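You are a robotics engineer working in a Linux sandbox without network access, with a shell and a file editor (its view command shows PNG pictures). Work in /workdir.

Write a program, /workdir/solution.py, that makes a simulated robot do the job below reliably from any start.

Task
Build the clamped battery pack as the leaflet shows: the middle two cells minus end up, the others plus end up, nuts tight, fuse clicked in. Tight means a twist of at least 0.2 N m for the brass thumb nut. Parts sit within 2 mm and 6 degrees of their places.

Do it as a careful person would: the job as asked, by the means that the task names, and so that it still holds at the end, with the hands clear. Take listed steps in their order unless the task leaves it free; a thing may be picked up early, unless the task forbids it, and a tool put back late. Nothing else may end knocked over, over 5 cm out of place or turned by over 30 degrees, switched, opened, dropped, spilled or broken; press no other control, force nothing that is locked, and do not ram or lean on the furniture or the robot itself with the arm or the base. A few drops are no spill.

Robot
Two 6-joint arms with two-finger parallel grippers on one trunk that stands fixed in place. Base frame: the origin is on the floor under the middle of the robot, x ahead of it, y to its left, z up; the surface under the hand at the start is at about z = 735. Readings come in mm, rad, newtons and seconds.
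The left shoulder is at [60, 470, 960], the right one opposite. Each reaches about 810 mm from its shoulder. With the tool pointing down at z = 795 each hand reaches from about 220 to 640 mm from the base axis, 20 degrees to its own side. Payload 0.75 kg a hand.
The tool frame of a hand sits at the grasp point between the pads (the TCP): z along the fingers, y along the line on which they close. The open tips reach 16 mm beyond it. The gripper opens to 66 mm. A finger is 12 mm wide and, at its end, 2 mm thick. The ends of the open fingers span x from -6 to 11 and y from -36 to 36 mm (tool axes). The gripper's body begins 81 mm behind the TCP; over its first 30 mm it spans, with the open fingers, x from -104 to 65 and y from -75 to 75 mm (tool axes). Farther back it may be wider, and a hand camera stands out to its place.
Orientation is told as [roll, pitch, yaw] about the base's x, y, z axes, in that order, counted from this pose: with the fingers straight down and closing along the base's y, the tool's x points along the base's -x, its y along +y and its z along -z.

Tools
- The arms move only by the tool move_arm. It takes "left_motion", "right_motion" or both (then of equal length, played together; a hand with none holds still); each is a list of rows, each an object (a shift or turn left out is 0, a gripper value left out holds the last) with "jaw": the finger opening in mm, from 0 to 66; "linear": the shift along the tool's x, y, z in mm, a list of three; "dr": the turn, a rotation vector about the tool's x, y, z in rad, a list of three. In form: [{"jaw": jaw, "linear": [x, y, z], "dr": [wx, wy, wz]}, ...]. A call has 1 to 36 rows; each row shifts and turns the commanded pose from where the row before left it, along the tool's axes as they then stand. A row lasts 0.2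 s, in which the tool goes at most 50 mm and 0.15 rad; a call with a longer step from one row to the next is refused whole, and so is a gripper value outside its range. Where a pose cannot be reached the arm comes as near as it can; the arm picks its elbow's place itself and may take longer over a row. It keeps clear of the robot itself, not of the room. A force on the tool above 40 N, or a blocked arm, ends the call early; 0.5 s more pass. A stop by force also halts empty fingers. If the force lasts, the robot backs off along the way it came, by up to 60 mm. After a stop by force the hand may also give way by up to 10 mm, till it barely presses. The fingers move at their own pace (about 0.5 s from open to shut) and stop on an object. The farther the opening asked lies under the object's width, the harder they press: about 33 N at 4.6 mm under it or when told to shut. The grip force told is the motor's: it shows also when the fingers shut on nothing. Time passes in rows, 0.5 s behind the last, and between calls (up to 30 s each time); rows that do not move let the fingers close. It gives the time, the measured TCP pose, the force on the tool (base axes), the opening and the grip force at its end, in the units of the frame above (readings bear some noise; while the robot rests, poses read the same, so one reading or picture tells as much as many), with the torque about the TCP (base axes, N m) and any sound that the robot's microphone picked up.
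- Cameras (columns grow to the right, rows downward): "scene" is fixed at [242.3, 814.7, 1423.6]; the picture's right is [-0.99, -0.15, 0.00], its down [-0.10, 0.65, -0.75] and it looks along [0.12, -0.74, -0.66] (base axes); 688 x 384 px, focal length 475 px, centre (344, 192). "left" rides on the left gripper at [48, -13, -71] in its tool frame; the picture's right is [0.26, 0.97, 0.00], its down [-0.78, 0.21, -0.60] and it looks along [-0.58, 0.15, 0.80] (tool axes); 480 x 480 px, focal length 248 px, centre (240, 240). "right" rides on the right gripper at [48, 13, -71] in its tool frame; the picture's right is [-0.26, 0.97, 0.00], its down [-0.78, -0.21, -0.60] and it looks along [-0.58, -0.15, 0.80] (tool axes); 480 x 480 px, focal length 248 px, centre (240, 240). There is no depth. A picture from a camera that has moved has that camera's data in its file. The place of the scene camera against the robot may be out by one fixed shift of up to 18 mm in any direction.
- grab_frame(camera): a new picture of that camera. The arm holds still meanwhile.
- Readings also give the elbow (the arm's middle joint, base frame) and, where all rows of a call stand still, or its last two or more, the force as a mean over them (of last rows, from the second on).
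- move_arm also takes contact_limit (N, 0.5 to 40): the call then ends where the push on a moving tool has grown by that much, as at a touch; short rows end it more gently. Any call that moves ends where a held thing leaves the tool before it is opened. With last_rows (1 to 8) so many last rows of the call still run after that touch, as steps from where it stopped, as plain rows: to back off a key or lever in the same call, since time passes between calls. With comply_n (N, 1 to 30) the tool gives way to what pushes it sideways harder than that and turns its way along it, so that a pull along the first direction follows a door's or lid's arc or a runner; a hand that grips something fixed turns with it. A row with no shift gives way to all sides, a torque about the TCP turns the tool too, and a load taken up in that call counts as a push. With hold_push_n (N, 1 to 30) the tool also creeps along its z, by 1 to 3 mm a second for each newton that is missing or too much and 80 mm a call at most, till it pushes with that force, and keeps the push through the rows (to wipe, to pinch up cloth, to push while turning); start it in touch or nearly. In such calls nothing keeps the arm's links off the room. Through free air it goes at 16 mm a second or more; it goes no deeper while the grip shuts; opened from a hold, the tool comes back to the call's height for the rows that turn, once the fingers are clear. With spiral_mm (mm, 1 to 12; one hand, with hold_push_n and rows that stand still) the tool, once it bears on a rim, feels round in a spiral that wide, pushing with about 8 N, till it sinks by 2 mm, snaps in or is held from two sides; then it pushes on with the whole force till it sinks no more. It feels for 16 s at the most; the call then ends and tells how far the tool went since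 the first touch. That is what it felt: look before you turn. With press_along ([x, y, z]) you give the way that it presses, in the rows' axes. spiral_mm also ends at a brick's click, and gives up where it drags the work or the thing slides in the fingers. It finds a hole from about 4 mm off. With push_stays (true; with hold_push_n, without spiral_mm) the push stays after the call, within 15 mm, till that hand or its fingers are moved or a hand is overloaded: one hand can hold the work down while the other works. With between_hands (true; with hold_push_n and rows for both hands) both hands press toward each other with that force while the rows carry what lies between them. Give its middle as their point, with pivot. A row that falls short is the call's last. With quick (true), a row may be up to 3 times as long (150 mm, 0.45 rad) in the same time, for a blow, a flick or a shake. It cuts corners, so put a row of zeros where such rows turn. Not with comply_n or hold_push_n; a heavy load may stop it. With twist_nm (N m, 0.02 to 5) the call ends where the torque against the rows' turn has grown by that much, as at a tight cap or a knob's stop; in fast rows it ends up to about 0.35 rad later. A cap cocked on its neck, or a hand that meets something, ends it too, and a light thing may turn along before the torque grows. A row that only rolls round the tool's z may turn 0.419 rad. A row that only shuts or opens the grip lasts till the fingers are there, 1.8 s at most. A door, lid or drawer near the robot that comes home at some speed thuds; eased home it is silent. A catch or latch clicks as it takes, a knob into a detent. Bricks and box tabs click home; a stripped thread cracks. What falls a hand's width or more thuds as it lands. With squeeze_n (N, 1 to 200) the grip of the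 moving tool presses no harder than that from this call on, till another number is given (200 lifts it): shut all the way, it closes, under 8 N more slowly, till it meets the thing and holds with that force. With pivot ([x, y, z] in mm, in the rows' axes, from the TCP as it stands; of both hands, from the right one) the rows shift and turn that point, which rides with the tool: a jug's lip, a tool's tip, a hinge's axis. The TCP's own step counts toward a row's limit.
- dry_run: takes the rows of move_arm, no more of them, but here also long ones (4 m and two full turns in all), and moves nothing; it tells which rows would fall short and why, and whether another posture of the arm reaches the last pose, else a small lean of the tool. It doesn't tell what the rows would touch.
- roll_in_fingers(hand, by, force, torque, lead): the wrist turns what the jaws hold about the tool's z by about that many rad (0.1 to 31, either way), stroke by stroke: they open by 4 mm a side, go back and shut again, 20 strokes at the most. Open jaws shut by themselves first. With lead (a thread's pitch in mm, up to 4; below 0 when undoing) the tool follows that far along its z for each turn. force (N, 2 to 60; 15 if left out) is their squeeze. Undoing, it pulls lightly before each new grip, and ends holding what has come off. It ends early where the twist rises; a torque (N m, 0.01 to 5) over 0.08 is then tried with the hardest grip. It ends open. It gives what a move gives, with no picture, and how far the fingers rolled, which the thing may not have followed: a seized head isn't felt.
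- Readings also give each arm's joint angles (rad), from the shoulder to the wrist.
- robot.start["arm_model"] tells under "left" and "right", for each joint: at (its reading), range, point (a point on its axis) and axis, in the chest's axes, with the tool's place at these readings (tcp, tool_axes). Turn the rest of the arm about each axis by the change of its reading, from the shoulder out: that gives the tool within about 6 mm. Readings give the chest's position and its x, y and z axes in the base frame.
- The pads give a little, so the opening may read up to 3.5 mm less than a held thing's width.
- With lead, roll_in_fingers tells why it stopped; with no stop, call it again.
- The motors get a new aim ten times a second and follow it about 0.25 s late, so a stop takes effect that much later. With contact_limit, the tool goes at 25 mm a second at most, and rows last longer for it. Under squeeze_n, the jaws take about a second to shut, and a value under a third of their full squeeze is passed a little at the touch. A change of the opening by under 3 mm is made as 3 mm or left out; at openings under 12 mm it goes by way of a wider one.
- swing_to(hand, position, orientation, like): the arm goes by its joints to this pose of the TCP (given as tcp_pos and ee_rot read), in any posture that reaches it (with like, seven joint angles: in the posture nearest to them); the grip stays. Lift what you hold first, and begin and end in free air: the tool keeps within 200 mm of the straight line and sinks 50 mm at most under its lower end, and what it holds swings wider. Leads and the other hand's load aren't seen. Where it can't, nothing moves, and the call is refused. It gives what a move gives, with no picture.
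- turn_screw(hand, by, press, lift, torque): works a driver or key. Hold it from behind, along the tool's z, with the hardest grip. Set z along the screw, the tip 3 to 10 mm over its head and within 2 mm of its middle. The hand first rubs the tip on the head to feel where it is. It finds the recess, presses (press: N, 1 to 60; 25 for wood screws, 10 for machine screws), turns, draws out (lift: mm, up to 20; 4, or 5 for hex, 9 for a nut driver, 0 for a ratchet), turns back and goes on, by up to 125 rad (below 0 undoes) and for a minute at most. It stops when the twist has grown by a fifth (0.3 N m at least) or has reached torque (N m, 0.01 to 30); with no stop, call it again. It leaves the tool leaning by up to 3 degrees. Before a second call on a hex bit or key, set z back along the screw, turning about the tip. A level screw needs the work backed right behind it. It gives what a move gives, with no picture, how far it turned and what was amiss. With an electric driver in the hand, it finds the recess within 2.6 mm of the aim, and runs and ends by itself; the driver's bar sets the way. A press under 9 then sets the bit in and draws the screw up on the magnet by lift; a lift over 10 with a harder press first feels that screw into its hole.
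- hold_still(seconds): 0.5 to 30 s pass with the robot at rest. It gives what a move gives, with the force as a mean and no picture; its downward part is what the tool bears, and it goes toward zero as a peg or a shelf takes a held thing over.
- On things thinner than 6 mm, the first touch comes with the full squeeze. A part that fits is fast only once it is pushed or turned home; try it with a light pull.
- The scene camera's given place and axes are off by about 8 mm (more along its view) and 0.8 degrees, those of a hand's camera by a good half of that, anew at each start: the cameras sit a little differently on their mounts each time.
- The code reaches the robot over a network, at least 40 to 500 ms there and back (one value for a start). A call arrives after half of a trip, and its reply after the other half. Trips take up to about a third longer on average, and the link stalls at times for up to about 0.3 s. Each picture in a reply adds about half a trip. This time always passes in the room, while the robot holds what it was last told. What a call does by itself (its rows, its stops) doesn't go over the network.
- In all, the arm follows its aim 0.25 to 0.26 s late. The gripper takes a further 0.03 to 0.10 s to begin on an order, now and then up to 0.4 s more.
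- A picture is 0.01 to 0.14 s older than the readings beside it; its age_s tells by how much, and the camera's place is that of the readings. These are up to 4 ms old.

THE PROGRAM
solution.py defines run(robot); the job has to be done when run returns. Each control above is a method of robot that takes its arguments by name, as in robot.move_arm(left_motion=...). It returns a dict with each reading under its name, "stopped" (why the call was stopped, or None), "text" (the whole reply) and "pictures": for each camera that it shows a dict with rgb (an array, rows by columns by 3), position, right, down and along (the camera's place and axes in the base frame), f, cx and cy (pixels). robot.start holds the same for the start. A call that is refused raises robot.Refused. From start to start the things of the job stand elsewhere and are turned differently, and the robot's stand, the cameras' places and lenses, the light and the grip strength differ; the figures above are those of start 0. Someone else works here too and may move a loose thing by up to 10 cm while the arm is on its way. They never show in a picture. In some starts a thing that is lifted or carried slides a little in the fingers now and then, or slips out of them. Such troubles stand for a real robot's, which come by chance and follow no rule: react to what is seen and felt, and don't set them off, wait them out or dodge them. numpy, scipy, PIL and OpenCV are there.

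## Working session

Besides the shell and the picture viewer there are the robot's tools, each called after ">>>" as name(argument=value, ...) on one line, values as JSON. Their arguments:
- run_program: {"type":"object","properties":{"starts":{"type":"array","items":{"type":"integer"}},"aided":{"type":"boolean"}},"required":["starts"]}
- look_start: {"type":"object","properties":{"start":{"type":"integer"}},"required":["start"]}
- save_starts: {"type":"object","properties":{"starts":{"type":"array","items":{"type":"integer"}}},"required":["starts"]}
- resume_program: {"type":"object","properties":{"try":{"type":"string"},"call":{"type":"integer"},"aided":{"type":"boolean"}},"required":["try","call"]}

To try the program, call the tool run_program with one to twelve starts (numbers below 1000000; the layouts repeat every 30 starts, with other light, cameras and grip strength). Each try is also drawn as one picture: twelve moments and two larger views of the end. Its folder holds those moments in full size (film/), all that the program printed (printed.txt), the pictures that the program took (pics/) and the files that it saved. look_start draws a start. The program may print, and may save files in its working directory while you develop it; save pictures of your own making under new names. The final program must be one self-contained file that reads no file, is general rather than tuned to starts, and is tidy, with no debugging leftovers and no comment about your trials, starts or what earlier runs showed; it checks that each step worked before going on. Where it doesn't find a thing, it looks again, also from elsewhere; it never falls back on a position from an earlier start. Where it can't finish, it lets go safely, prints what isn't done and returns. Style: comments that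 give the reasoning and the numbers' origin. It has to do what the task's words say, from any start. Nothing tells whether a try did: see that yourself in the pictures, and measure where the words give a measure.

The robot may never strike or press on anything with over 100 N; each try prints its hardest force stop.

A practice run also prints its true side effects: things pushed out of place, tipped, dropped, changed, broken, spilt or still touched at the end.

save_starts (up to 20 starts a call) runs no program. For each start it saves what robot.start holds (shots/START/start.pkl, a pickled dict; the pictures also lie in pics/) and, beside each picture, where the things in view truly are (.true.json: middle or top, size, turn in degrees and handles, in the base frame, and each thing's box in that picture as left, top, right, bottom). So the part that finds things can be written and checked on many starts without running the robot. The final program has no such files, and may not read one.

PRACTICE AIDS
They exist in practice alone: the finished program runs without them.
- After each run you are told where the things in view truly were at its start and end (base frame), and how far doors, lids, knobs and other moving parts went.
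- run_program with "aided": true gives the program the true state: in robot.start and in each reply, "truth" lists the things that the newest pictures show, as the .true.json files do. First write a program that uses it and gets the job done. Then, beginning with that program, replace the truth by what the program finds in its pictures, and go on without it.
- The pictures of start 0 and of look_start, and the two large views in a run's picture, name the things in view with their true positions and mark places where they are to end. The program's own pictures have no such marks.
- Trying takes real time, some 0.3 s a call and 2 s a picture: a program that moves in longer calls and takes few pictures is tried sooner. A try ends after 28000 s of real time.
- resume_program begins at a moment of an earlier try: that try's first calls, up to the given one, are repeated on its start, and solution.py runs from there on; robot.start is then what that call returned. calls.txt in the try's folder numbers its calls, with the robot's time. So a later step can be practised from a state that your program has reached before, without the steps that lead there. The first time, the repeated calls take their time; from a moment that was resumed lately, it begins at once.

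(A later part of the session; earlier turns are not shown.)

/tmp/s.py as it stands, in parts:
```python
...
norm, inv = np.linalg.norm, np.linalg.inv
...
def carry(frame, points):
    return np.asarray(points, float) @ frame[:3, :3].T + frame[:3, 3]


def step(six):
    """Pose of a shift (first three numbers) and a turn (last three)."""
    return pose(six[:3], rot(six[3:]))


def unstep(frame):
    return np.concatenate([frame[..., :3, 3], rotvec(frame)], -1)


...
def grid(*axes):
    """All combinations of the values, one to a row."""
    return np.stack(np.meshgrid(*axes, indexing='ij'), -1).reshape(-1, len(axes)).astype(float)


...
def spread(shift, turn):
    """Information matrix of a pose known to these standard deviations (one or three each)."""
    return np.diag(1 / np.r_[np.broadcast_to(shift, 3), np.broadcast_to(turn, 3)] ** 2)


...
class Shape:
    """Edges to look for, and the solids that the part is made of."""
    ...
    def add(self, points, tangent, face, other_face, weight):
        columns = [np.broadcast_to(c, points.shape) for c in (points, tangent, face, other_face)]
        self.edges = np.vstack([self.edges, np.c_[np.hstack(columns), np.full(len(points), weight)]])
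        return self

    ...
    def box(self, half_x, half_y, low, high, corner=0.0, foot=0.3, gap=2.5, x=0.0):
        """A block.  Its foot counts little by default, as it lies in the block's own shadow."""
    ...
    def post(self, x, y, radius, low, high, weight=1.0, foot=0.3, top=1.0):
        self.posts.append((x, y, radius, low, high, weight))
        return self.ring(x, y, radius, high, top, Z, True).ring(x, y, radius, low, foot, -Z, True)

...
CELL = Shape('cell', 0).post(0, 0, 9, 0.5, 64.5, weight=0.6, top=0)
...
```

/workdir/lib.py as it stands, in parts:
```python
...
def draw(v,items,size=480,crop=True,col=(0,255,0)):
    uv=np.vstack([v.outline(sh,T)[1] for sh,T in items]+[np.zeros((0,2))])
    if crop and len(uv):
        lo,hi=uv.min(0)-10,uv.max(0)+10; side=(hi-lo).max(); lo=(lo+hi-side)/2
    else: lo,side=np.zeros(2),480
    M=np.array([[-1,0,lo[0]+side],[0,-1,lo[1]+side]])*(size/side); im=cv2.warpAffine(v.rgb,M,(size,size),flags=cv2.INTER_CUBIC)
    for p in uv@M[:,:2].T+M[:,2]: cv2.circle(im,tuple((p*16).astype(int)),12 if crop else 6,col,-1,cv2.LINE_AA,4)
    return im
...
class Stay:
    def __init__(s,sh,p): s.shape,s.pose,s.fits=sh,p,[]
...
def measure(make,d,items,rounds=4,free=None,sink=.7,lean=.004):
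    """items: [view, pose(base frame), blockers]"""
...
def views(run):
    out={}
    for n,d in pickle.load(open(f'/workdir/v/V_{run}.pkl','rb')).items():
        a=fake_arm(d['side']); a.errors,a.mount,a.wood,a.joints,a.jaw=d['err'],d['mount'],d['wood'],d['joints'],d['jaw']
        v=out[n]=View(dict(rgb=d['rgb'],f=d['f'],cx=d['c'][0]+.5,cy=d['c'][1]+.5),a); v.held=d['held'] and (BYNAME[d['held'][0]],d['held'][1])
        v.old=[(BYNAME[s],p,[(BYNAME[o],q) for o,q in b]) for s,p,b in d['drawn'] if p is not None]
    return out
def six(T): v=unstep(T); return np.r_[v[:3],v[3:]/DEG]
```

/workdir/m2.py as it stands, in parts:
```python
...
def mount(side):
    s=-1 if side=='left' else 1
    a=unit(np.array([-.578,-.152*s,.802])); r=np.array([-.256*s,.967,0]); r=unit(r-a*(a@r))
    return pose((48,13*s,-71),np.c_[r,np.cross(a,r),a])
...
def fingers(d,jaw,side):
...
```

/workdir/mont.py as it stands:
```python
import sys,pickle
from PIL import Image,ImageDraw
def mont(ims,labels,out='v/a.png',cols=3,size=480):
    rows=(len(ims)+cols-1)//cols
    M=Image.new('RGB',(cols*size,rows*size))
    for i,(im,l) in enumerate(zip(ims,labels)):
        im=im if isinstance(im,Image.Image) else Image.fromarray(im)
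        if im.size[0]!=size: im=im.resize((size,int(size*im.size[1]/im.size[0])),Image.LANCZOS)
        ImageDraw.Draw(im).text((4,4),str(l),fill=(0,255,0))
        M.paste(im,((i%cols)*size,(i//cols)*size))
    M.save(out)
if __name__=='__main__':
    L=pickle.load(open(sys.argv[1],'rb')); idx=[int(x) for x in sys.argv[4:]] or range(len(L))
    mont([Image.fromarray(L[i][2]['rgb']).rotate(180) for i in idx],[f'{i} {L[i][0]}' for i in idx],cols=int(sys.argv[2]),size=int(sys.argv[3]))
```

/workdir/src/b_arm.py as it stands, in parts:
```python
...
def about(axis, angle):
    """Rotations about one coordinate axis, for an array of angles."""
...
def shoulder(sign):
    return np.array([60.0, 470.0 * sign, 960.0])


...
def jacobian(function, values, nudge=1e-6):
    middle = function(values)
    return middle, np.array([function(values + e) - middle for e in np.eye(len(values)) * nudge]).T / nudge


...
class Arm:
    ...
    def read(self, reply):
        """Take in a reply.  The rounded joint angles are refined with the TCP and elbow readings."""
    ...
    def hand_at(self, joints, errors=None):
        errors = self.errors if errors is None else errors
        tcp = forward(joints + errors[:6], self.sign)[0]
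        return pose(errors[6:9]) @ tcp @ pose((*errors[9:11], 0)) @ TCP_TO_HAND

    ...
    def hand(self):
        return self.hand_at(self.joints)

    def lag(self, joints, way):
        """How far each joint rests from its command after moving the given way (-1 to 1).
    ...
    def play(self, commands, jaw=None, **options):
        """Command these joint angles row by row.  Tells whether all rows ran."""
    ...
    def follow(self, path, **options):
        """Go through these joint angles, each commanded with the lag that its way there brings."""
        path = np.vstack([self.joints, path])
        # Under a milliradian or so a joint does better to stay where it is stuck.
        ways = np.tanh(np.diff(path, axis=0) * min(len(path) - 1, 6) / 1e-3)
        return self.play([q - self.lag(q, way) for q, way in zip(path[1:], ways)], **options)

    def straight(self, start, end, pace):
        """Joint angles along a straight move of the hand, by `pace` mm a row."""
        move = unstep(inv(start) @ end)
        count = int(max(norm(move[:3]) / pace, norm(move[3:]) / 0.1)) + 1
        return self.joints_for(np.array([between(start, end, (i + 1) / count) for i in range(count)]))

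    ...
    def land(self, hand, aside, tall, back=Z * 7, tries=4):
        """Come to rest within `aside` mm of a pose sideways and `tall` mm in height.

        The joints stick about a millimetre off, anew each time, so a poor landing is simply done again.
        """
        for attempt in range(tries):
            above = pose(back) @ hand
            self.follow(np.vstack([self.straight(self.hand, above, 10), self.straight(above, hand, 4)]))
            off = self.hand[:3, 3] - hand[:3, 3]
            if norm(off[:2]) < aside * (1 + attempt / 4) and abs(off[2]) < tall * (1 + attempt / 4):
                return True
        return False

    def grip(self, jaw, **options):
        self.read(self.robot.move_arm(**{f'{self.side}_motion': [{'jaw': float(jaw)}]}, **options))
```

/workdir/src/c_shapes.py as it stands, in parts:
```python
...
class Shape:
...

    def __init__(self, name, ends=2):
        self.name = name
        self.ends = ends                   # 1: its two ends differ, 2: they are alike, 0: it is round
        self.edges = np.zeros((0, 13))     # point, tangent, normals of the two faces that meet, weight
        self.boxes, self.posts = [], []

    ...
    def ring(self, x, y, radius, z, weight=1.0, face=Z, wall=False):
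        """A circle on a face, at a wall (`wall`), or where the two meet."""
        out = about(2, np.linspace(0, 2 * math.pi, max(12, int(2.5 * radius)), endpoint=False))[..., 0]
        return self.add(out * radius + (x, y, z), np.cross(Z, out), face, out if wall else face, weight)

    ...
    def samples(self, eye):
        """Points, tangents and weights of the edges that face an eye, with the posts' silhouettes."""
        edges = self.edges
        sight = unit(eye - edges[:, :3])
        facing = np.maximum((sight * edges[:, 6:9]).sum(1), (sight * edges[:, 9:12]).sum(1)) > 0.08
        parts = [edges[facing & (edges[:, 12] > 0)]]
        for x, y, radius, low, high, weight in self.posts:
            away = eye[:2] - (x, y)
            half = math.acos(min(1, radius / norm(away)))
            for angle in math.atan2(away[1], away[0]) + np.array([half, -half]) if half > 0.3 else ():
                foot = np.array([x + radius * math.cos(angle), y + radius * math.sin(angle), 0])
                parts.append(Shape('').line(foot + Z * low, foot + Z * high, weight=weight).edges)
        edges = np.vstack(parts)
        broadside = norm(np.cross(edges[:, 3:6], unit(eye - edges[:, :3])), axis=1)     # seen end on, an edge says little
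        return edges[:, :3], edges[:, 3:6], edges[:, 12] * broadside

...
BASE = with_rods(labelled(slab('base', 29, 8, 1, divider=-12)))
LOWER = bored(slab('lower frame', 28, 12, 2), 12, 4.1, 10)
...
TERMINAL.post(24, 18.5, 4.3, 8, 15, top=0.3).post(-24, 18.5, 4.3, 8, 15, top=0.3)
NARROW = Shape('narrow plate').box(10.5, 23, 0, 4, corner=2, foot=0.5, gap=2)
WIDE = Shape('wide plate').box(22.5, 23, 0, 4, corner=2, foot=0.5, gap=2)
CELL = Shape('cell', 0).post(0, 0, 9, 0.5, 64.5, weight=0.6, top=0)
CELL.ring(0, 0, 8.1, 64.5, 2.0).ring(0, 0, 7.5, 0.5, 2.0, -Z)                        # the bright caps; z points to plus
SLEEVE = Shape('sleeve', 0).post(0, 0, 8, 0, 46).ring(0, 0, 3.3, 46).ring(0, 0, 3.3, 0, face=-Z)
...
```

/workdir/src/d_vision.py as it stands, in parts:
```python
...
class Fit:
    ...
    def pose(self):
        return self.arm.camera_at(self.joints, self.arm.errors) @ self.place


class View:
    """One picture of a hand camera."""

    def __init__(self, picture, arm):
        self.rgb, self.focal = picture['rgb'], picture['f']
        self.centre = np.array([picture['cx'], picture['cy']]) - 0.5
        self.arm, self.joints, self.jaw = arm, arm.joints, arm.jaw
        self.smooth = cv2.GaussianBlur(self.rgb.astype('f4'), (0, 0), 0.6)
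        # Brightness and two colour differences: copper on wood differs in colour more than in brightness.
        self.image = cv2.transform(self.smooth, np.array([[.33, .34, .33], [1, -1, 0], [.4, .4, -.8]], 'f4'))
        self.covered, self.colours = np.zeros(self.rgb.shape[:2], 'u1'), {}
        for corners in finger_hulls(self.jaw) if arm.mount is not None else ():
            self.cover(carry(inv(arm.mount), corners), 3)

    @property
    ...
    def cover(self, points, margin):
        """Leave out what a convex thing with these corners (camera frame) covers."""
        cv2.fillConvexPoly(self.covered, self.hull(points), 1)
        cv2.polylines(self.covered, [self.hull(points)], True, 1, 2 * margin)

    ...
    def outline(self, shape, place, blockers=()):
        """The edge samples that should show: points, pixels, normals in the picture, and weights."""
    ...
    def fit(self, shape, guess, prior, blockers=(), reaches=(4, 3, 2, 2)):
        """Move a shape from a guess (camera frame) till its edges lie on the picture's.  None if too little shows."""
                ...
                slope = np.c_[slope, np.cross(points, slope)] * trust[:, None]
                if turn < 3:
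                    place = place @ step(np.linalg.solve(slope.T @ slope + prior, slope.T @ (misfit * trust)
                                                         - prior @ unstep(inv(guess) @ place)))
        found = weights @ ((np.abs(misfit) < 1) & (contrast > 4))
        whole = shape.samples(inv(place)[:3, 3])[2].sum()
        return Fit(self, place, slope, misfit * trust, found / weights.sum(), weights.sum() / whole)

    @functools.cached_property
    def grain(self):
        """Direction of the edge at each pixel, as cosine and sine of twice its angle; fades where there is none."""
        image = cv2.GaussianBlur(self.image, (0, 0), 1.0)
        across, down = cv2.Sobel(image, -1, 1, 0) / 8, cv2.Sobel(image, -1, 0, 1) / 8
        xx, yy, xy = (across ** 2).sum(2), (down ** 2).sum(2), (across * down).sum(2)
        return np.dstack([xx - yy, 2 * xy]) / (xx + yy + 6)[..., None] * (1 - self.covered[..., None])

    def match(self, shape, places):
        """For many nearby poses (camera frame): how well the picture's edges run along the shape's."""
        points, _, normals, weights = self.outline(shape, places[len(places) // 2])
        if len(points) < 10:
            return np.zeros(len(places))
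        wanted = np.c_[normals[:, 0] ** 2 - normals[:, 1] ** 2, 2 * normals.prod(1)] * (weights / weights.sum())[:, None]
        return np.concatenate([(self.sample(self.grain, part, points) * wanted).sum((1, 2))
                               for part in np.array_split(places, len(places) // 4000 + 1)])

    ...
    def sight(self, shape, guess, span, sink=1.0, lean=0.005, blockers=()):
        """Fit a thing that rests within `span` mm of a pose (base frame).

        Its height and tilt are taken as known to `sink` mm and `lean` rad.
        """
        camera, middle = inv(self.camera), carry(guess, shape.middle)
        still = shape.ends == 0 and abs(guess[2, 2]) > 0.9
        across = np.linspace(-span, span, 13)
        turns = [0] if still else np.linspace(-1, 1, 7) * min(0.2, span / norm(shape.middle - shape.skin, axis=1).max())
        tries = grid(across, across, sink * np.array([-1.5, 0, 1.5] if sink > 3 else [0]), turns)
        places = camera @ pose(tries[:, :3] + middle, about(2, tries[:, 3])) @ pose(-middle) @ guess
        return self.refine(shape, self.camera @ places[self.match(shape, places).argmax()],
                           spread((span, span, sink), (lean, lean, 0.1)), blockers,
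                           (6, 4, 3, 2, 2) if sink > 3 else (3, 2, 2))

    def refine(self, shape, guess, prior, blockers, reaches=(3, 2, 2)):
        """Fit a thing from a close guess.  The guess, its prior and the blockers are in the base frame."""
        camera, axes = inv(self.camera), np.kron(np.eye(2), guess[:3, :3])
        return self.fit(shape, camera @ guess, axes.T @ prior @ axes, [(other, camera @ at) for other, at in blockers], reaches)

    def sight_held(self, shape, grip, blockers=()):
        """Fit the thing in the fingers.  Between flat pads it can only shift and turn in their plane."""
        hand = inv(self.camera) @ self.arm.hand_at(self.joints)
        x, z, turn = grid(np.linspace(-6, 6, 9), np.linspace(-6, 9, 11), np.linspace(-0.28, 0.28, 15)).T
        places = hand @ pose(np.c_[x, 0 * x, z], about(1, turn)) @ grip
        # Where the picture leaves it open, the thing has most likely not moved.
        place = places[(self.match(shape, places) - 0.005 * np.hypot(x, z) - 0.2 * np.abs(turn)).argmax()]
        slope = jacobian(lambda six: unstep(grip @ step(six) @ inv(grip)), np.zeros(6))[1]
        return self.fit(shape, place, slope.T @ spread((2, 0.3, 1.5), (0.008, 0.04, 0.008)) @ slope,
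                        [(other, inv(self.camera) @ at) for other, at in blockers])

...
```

View /workdir/v/a.png

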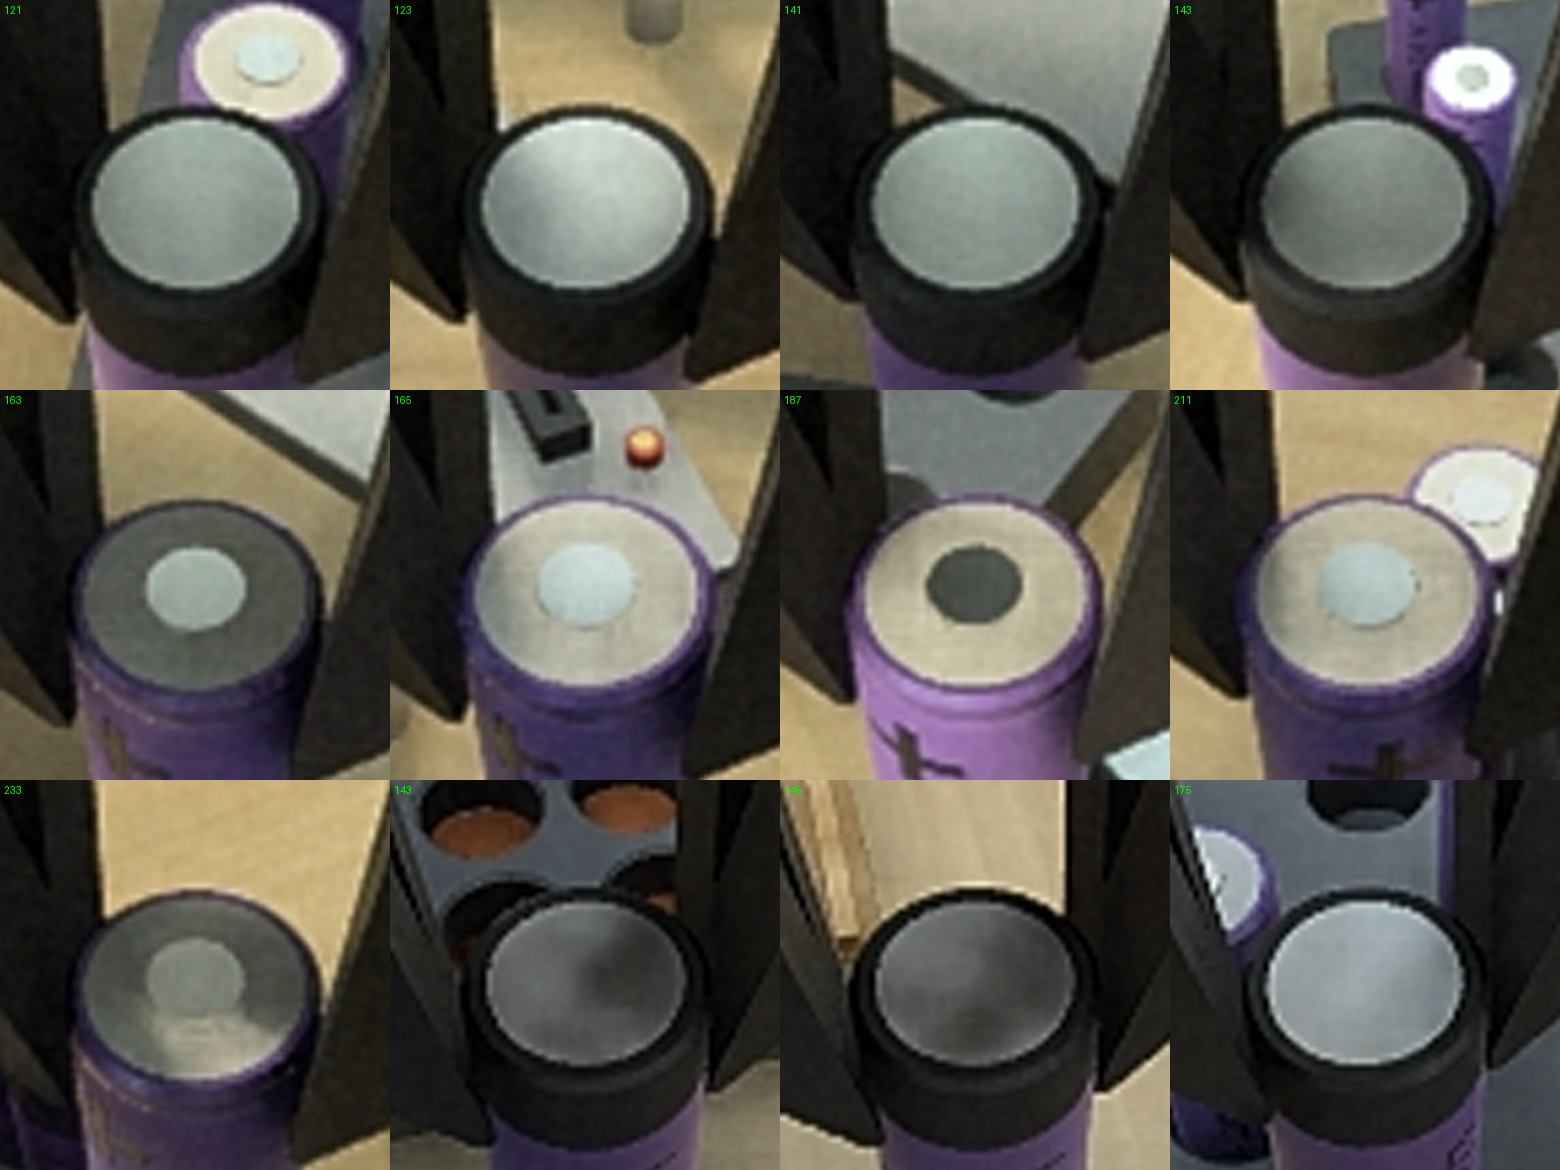

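```bash
cd /workdir && python3 - <<'E'
import re
def sub(f,a,b):
    s=open(f).read(); assert s.count(a)==1,(f,a,s.count(a)); open(f,'w').write(s.replace(a,b))
sub('src/c_shapes.py',"""CELL.ring(0, 0, 8.1, 64.5, 2.0).ring(0, 0, 7.5, 0.5, 2.0, -Z)                        # the bright caps; z points to plus""",
"""CELL.ring(0, 0, 7.9, 64.5, 2.0).ring(0, 0, 3.35, 65.2, 0.7).ring(0, 0, 7.5, 0.2, 2.0, -Z)      # its caps; z points to plus""")
sub('src/d_vision.py',"""    def __init__(self, picture, arm):
        self.rgb, self.focal = picture['rgb'], picture['f']""","""    def __init__(self, picture, arm, hiding=(1, -1)):
        self.picture, self.rgb, self.focal = picture, picture['rgb'], picture['f']""")
sub('src/d_vision.py',"""            self.cover(carry(inv(arm.mount), corners), 3)
""","""            if np.sign(corners[:, 1].mean()) in hiding:
                self.cover(carry(inv(arm.mount), corners), 3)
""")
s=open('src/d_vision.py').read(); a=s.index('    def sight_held'); b=s.index('    @functools.cached_property\n    def tint')
s=s[:a]+'''    def sight_held(self, shape, grip, doubt, blockers=()):
        """Fit the thing in the fingers.

        Between flat pads it can only shift along x and z and turn about y; `doubt` gives by about how much.
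        """
        # A finger hides some of it only where the thing or the camera stands out past that finger.
        across = np.append(carry(grip, shape.skin)[:, 1], self.arm.mount[1, 3])
        view = View(self.picture, self.arm, [side for side in (1, -1) if (side * across).max() > self.jaw / 2 + 2])
        camera, pitches = inv(self.camera), (0.8, 0.8, 0.02)
        tries = grid(*(np.arange(-n, n + 1) * pitch for n, pitch in zip(3 * (np.array(doubt) // pitches), pitches)))
        places = camera @ self.arm.hand_at(self.joints) @ pose(np.insert(tries[:, :2], 1, 0, 1), about(1, tries[:, 2])) @ grip
        blockers = [(other, camera @ at) for other, at in blockers]
        # Where the picture leaves it open, the thing has most likely not moved.
        place = places[(view.match(shape, places, blockers) - 0.015 * norm(tries / doubt, axis=1)).argmax()]
        slope = jacobian(lambda six: unstep(grip @ step(six) @ inv(grip)), np.zeros(6))[1]
        return view.fit(shape, place, slope.T @ spread((doubt[0], 0.3, doubt[1] / 2), (0.008, doubt[2] / 2, 0.008)) @ slope,
                        blockers, (3, 2, 2))

'''+s[b:]
s=s.replace('''    def match(self, shape, places):''','''    def match(self, shape, places, blockers=()):''').replace("self.outline(shape, places[len(places) // 2])","self.outline(shape, places[len(places) // 2], blockers)")
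s=s.replace("""self.camera @ places[self.match(shape, places).argmax()],
""","""self.camera @ best,
""").replace("""        return self.refine(shape, self.camera @ best,
                           spread((span, span, sink), (lean, lean, 0.1)), blockers,
""","""        best = places[self.match(shape, places, [(other, camera @ at) for other, at in blockers]).argmax()]
        return self.refine(shape, self.camera @ best, spread((span, span, sink), (lean, lean, 0.1)), blockers,
""")
open('src/d_vision.py','w').write(s)
sub('src/b_arm.py',"""        return self.play([q - self.lag(q, way) for q, way in zip(path[1:], ways)], **options)
""","""        commands = [q - self.lag(q, way) for q, way in zip(path[1:], ways)]
        # A first row takes up most of the friction, or the lighter joints would set off before the shoulder.
        return self.play([path[0] - self.lag(path[0], 0.7 * ways[0])] + commands, **options)
""")
s=open('src/b_arm.py').read(); a=s.index('        for attempt in range(tries):'); b=s.index('    def grip')
s=s[:a]+'''        aim = hand
        for attempt in range(tries):
            above = pose(back) @ aim
            self.follow(np.vstack([self.straight(self.hand, above, 10), self.straight(above, aim, 4)]))
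            off = self.hand[:3, 3] - hand[:3, 3]
            if norm(off[:2]) < aside * (1 + attempt / 8) and abs(off[2]) < tall * (1 + attempt / 8):
                return True
            aim = pose(-np.clip(off, -3, 3) / (attempt + 2)) @ aim       # allow for the mean miss so far
        return False

'''+s[b:]
open('src/b_arm.py','w').write(s)
E
export OMP_NUM_THREADS=1 OPENBLAS_NUM_THREADS=1; cat > t6.py <<'E'
from lib import *
np.set_printoptions(formatter={'float':lambda x:'%5.1f'%x})
for run in('015_start7','015_start11'):
    V=views(run); g=None
    for n,v in V.items():
        if not v.held: g=None; continue
        bl=[(s,v.camera@p) for s,p,b in v.old if s in(BASE,LOWER) and s is not v.held[0]][:1]
        fresh=g is None
        if fresh: g=g0=v.held[1]
        f=v.sight_held(v.held[0],g,(1.5,.7,.015) if fresh else (.3,3,.08),bl); g2=inv(v.arm.hand)@f.pose
        print(n,v.held[0].name[:5],'*' if fresh else ' ','%.2f/%.2f'%(f.share,f.shown),six(g2@inv(g))); g=g2
E
python3 t6.py
```

```text
53 narro * 0.99/1.00 [  0.2   0.1   0.5   0.0   0.3   0.1]
55 narro   1.00/1.00 [ -0.2   0.1   0.3   0.2   0.2  -0.1]
58 narro   1.00/0.74 [  0.0   0.1  -0.0  -0.0   0.6  -0.0]
70 wide  * 0.97/1.00 [  0.6   0.1  -0.2  -0.2   0.0   0.0]
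72 wide    0.98/1.00 [  0.1  -0.0   0.1   0.0  -0.1  -0.0]
75 wide    0.93/0.79 [ -0.2   0.0  -0.2   0.2  -1.6   0.1]
90 lower * 0.85/1.00 [  0.4   0.1   0.1   0.3   0.1  -0.1]
92 lower   0.87/1.00 [ -0.1  -0.0  -0.1   0.0   0.0   0.0]
95 lower   0.88/1.00 [ -0.0  -0.0  -0.0   0.0   0.0   0.0]
121 cell * 0.93/0.92 [ -0.2   0.3   0.1   0.1   0.3  -0.0]
123 cell   0.91/0.93 [ -0.0   0.1   0.3   0.2   0.9  -0.0]
126 cell   0.92/0.92 [  0.0   0.0   0.0   0.1   0.3  -0.0]
141 cell * 0.91/0.92 [  0.0   0.3   0.2  -0.0   0.4   0.0]
143 cell   0.93/0.93 [ -0.1   0.1   0.5   0.2   1.2  -0.0]
146 cell   0.93/0.93 [  0.0   0.0   0.0   0.1   0.3  -0.0]
163 cell * 0.73/0.94 [ -0.4   0.3  -0.3  -0.1   0.0  -0.0]
165 cell   0.99/0.94 [  0.3   0.0  -0.3  -0.2   0.3  -0.0]
168 cell   0.97/0.94 [  0.1  -0.0  -0.3  -0.1  -0.3   0.0]
182 cell * 0.89/0.94 [  0.1   0.2  -0.2  -0.3   0.2  -0.0]
184 cell   0.99/0.94 [  0.1  -0.0  -0.0   0.0   0.0  -0.0]
187 cell   0.99/0.94 [  0.0  -0.0  -0.1   0.1  -0.0   0.0]
206 cell * 0.70/0.94 [ -0.3   0.2  -0.2  -0.3   0.0  -0.0]
208 cell   0.99/0.95 [  0.2   0.1  -0.2  -0.3   0.5  -0.0]
211 cell   0.98/0.94 [  0.1  -0.0  -0.2  -0.0  -0.1  -0.0]
228 cell * 0.97/0.94 [ -0.1   0.2  -0.0  -0.3   0.1  -0.0]
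230 cell   0.87/0.94 [  0.3  -0.0  -0.9  -0.4  -0.3   0.0]
233 cell   0.84/0.91 [  0.2  -0.0  -0.7  -0.3  -1.0   0.0]
252 sleev * 0.81/0.80 [ -0.1  -0.0   0.1  -0.1  -0.2   0.0]
254 sleev   0.90/0.80 [  0.0  -0.0   0.0   0.0  -0.2   0.0]
257 sleev   0.92/0.80 [ -0.0   0.0  -0.1  -0.1  -0.1  -0.0]
70 narro * 0.99/1.00 [ -1.2   0.2  -0.2   0.1  -0.2  -0.3]
72 narro   1.00/1.00 [  0.1  -0.1  -0.1  -0.0   0.4  -0.0]
75 narro   1.00/0.74 [ -0.1  -0.0   0.1   0.0  -0.2  -0.0]
92 wide  * 1.00/1.00 [ -1.2   0.2  -0.7  -0.1  -0.4  -0.0]
94 wide    0.98/1.00 [  0.0  -0.1  -0.4   0.1   0.4  -0.2]
97 wide    0.87/0.82 [  0.4  -0.0   1.5  -0.1  -4.0   0.1]
110 lower * 0.70/1.00 [ -0.0   0.1  -0.3   0.2  -0.2   0.1]
112 lower   0.85/1.00 [ -0.4  -0.1  -0.3   0.4   0.4   0.1]
115 lower   0.84/1.00 [ -0.0  -0.0  -0.0   0.1   0.0   0.0]
143 cell * 0.90/1.00 [ -0.1  -0.1   0.2  -0.2   0.2  -0.0]
145 cell   0.92/1.00 [ -0.0  -0.0   0.3  -0.3   0.9  -0.0]
148 cell   0.93/1.00 [ -0.0  -0.0   0.1  -0.2   0.4   0.0]
175 cell * 0.89/1.00 [ -0.7  -0.1   0.1  -0.2   0.1  -0.0]
177 cell   0.95/1.00 [  0.0  -0.1   0.3   0.1   1.4  -0.0]
180 cell   0.95/1.00 [  0.0  -0.0  -0.1   0.0  -0.1  -0.0]
200 cell * 0.95/0.91 [ -0.4   0.3  -0.3   0.5  -0.1  -0.0]
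202 cell   0.94/0.94 [  0.3  -0.0  -0.5  -0.3   0.1  -0.0]
205 cell   0.95/0.94 [  0.2  -0.1  -0.4  -0.2  -0.0  -0.0]
```

```bash
cd /workdir && export OMP_NUM_THREADS=1 OPENBLAS_NUM_THREADS=1; cat > t7.py <<'E'
from lib import *
ims=[]
for run,ns in(('015_start7',(70,72,75)),('015_start11',(92,94,97))):
    V=views(run); g=None
    for n in ns:
        v=V[n]; bl=[(s,v.camera@p) for s,p,b in v.old if s in(BASE,LOWER) and s is not v.held[0]][:1]
        fresh=g is None
        if fresh: g=v.held[1]
        f=v.sight_held(v.held[0],g,(1.5,.7,.015) if fresh else (.3,3,.08),bl); g0=g; g=inv(v.arm.hand)@f.pose
        if n!=ns[0]:
            v.covered[:]=0
            if n==ns[2]: ims.append(draw(v,[(v.held[0],inv(v.camera)@v.arm.hand@g0)],520))
            ims.append(draw(v,[(v.held[0],f.place)],520))
mont(ims,range(6),'v/a.png',3,520)
E
python3 t7.py
```

```text
(no output)
```

View /workdir/v/a.png

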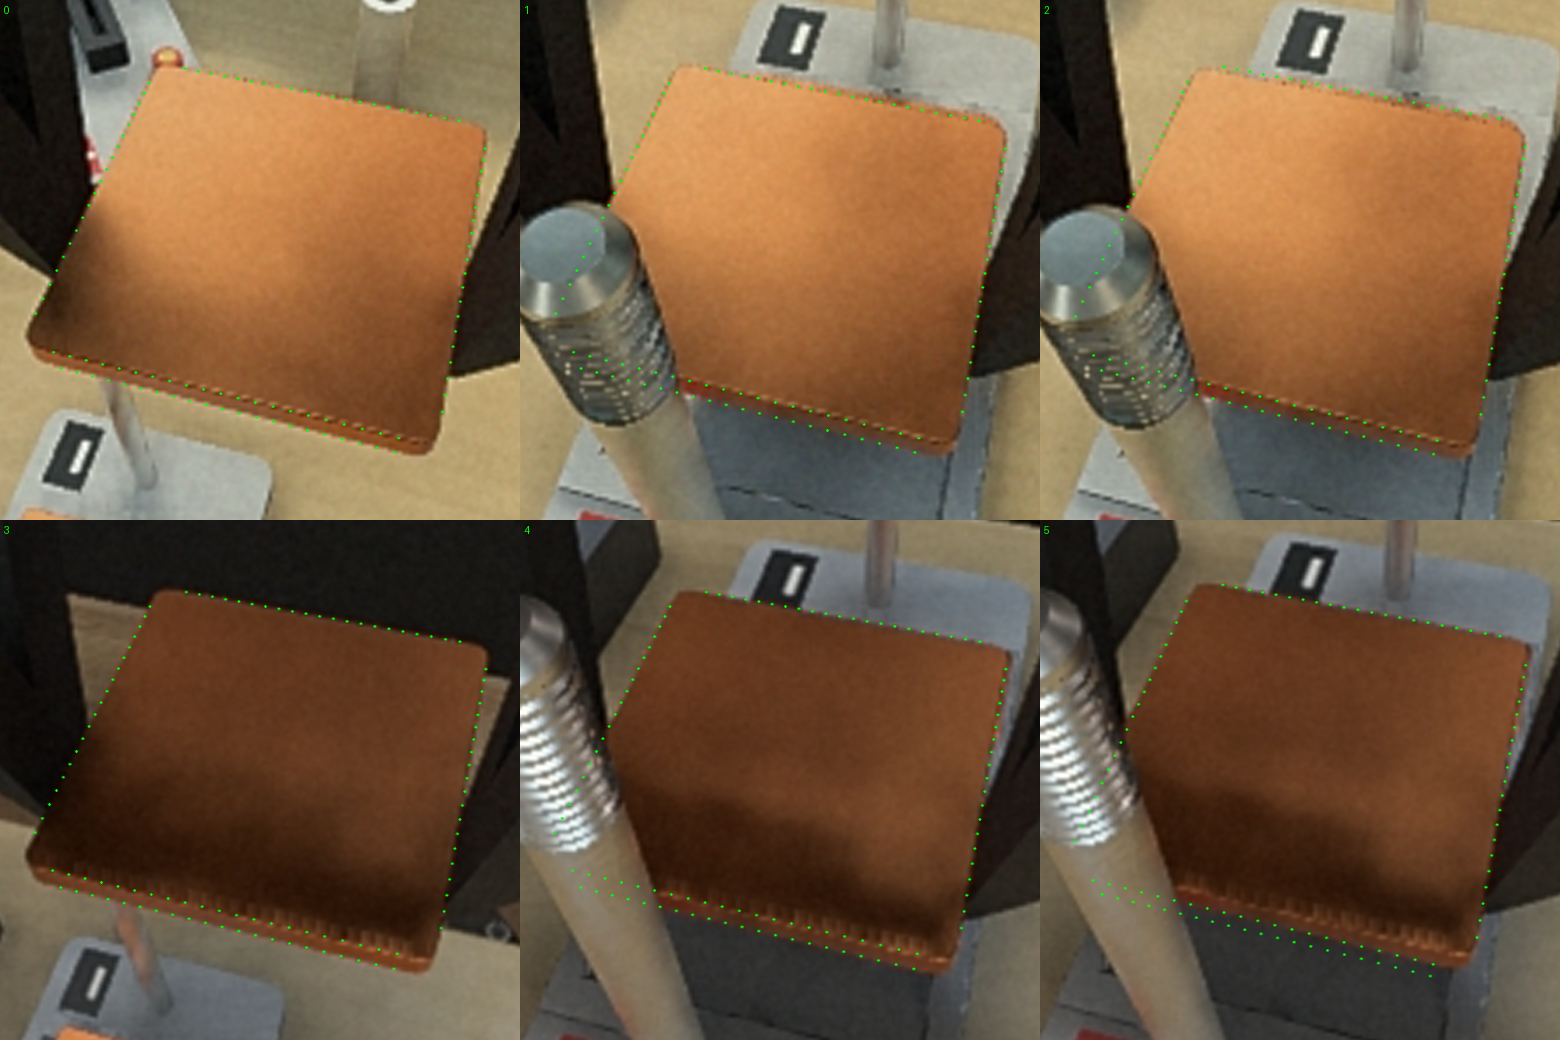

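```bash
cd /workdir && cat > ed.py <<'E'
def sub(f,a,b,n=1):
    f=f if '/' in f or f.startswith('p_') else __import__('glob').glob(f'/workdir/src/{f}_*.py')[0]
    s=open(f).read(); assert s.count(a)==n,(f,a,s.count(a)); open(f,'w').write(s.replace(a,b))
def cut(f,a,b,new):
    f=f if '/' in f or f.startswith('p_') else __import__('glob').glob(f'/workdir/src/{f}_*.py')[0]
    s=open(f).read(); i=s.index(a); j=s.index(b,i) if b else len(s); open(f,'w').write(s[:i]+new+s[j:])
E
python3 - <<'E'
from ed import *
sub('c',"def __init__(self, name, ends=2):\n        self.name = name\n","def __init__(self, name, ends=2, crease=1.0):\n        self.name = name\n        self.crease = crease               # how much an edge counts where both of its faces show\n")
sub('c',"""        facing = np.maximum((sight * edges[:, 6:9]).sum(1), (sight * edges[:, 9:12]).sum(1)) > 0.08
        parts = [edges[facing & (edges[:, 12] > 0)]]
""","""        one, other = (sight * edges[:, 6:9]).sum(1) > 0.08, (sight * edges[:, 9:12]).sum(1) > 0.08
        edges[one & other, 12] *= self.crease
        parts = [edges[(one | other) & (edges[:, 12] > 0)]]
""")
sub('c',"        edges = self.edges\n","        edges = self.edges.copy()\n")
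sub('c',"""NARROW = Shape('narrow plate').box(10.5, 23, 0, 4, corner=2, foot=0.5, gap=2)
WIDE = Shape('wide plate').box(22.5, 23, 0, 4, corner=2, foot=0.5, gap=2)""","""NARROW = Shape('narrow plate', crease=0.15).box(10.5, 23, 0, 4, corner=2, foot=1, gap=1.5)
WIDE = Shape('wide plate', crease=0.15).box(22.5, 23, 0, 4, corner=2, foot=1, gap=1.5)""")
sub('c',"        return self.add(out * radius + (x, y, z), np.cross(Z, out), face, out if wall else face, weight)","        face = out if face is None else face\n        return self.add(out * radius + (x, y, z), np.cross(Z, out), face, out if wall else face, weight)")
sub('c',"CELL = Shape('cell', 0).post(0, 0, 9, 0.5, 64.5, weight=0.6, top=0)","CELL = Shape('cell', 0).post(0, 0, 9, 0.5, 64.5, weight=0.6, foot=0.6, top=0).ring(0, 0, 9, 63.7, 0.6, None)")
sub('c','"""A circle on a face, at a wall (`wall`), or where the two meet."""','"""A circle on a face, on a wall (with no face), or where the two meet."""')
E
export OMP_NUM_THREADS=1 OPENBLAS_NUM_THREADS=1; python3 t6.py | grep -v lower
```

```text
53 narro * 0.99/1.00 [  0.0   0.1   0.7   0.0   0.4   0.0]
55 narro   0.99/1.00 [ -0.2   0.1   0.2   0.1   0.5  -0.0]
58 narro   1.00/0.74 [ -0.0   0.1   0.0  -0.0   0.2   0.0]
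70 wide  * 0.99/1.00 [  0.6   0.1  -0.1  -0.2   0.1   0.1]
72 wide    0.99/1.00 [  0.0  -0.0  -0.0  -0.0   0.2  -0.1]
75 wide    0.92/0.79 [ -0.1   0.0  -0.1   0.2  -2.0   0.0]
121 cell * 0.92/0.92 [ -0.0   0.3   0.0   0.2   0.6  -0.0]
123 cell   0.91/0.92 [ -0.1   0.1   0.2   0.2   0.3  -0.0]
126 cell   0.89/0.93 [ -0.1   0.0   0.1   0.1   0.1  -0.0]
141 cell * 0.91/0.92 [  0.1   0.3   0.1   0.0   0.6   0.0]
143 cell   0.92/0.93 [ -0.2   0.1   0.4   0.0   0.4   0.0]
146 cell   0.90/0.93 [ -0.1   0.0   0.2   0.0   0.5   0.0]
163 cell * 0.76/0.93 [ -0.5   0.2  -0.2   0.1  -0.1  -0.0]
165 cell   0.98/0.93 [  0.3   0.1  -0.4  -0.3   0.4  -0.0]
168 cell   0.95/0.93 [  0.2  -0.1  -0.4  -0.1  -0.3   0.0]
182 cell * 0.88/0.93 [  0.1   0.2  -0.2  -0.3   0.2  -0.0]
184 cell   0.97/0.93 [  0.1  -0.0  -0.1   0.0  -0.0  -0.0]
187 cell   0.96/0.93 [  0.1  -0.0  -0.1   0.1   0.0   0.0]
206 cell * 0.68/0.94 [ -0.2   0.2  -0.2  -0.3   0.0  -0.0]
208 cell   0.97/0.95 [  0.2   0.1  -0.2  -0.4   0.5  -0.0]
211 cell   0.98/0.95 [  0.1  -0.0  -0.2  -0.0   0.0  -0.0]
228 cell * 0.94/0.94 [ -0.1   0.2  -0.1  -0.3   0.1  -0.0]
230 cell   0.84/0.93 [  0.3  -0.1  -1.1  -0.3  -0.8  -0.0]
233 cell   0.88/0.91 [  0.0  -0.0  -0.7  -0.5  -1.7  -0.0]
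252 sleev * 0.81/0.80 [ -0.1  -0.0   0.1  -0.1  -0.2   0.0]
254 sleev   0.90/0.80 [  0.0  -0.0   0.0   0.0  -0.2   0.0]
257 sleev   0.92/0.80 [ -0.0   0.0  -0.1  -0.1  -0.1  -0.0]
70 narro * 0.99/1.00 [ -1.3   0.2  -0.2   0.1   0.0  -0.3]
72 narro   0.99/1.00 [  0.1  -0.1  -0.2   0.0   1.1  -0.2]
75 narro   0.98/0.75 [ -0.1  -0.1   0.1   0.0  -0.2   0.0]
92 wide  * 0.99/1.00 [ -1.2   0.2  -0.8  -0.0  -0.3   0.0]
94 wide    0.98/1.00 [  0.0  -0.1  -0.3   0.0   0.2  -0.2]
97 wide    0.95/0.82 [  0.1  -0.0  -0.1  -0.0   0.3   0.1]
143 cell * 0.88/1.00 [ -0.0  -0.1   0.1  -0.3   0.3  -0.0]
145 cell   0.89/1.00 [ -0.1  -0.1   0.3  -0.1   0.3  -0.0]
148 cell   0.92/1.00 [ -0.1  -0.0   0.2  -0.1   0.1   0.0]
175 cell * 0.87/1.00 [ -0.7  -0.1   0.1   0.0   0.2  -0.0]
177 cell   0.91/1.00 [ -0.1  -0.1   0.2   0.1   0.3  -0.0]
180 cell   0.91/1.00 [ -0.0  -0.0   0.1   0.0   0.1  -0.0]
200 cell * 0.94/0.90 [ -0.3   0.3  -0.4   0.5  -0.0  -0.0]
202 cell   0.93/0.93 [  0.3  -0.0  -0.6  -0.3   0.0  -0.0]
205 cell   0.97/0.93 [  0.2  -0.1  -0.4  -0.1  -0.1  -0.0]
```

```bash
cd /workdir && export OMP_NUM_THREADS=1 OPENBLAS_NUM_THREADS=1; cat > t8.py <<'E'
from lib import *
def make(d): return Shape('cell', 0).post(0, 0, 9, d['foot'], 64.5, weight=0.6, foot=0.6, top=0).ring(0, 0, 9, d['sh'], 0.6, None).ring(0, 0, d['rp'], 64.5, 2.0).ring(0, 0, d['rb'], d['zb'], 0.7).ring(0, 0, d['rm'], d['zm'], 2.0, -Z).ring(0,0,9,d['band'],1.5,None)
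items=[]
for run in('015_start7','015_start11'):
    V=views(run); g=None
    for n,v in V.items():
        if not v.held: g=None; continue
        if v.held[0] is not CELL: continue
        if g is None: g=inv(v.arm.hand)@v.sight_held(CELL,v.held[1],(1.5,.7,.015)).pose
        items.append([View(v.picture,v.arm,[-v.arm.sign]),v.arm.hand@g,[]])
d=dict(foot=.5,sh=63.7,rp=7.9,rb=3.35,zb=65.2,rm=7.5,zm=.2,band=7)
Q=measure(make,d,items,5,sink=.5,lean=.01)
mont([draw(it[0],[(make(d),f.place)],390) for it,f in list(zip(items,Q))[1::2]][:12],range(12),'v/a.png',4,390)
E
python3 t8.py
```

```text
27 share 0.93 {'foot': '-0.42±0.22', 'sh': '62.92±0.15', 'rp': '7.97±0.03', 'rb': '3.46±0.04', 'zb': '65.21±0.10', 'rm': '7.23±0.03', 'zm': '-1.14±0.22', 'band': '8.06±0.27'}
```

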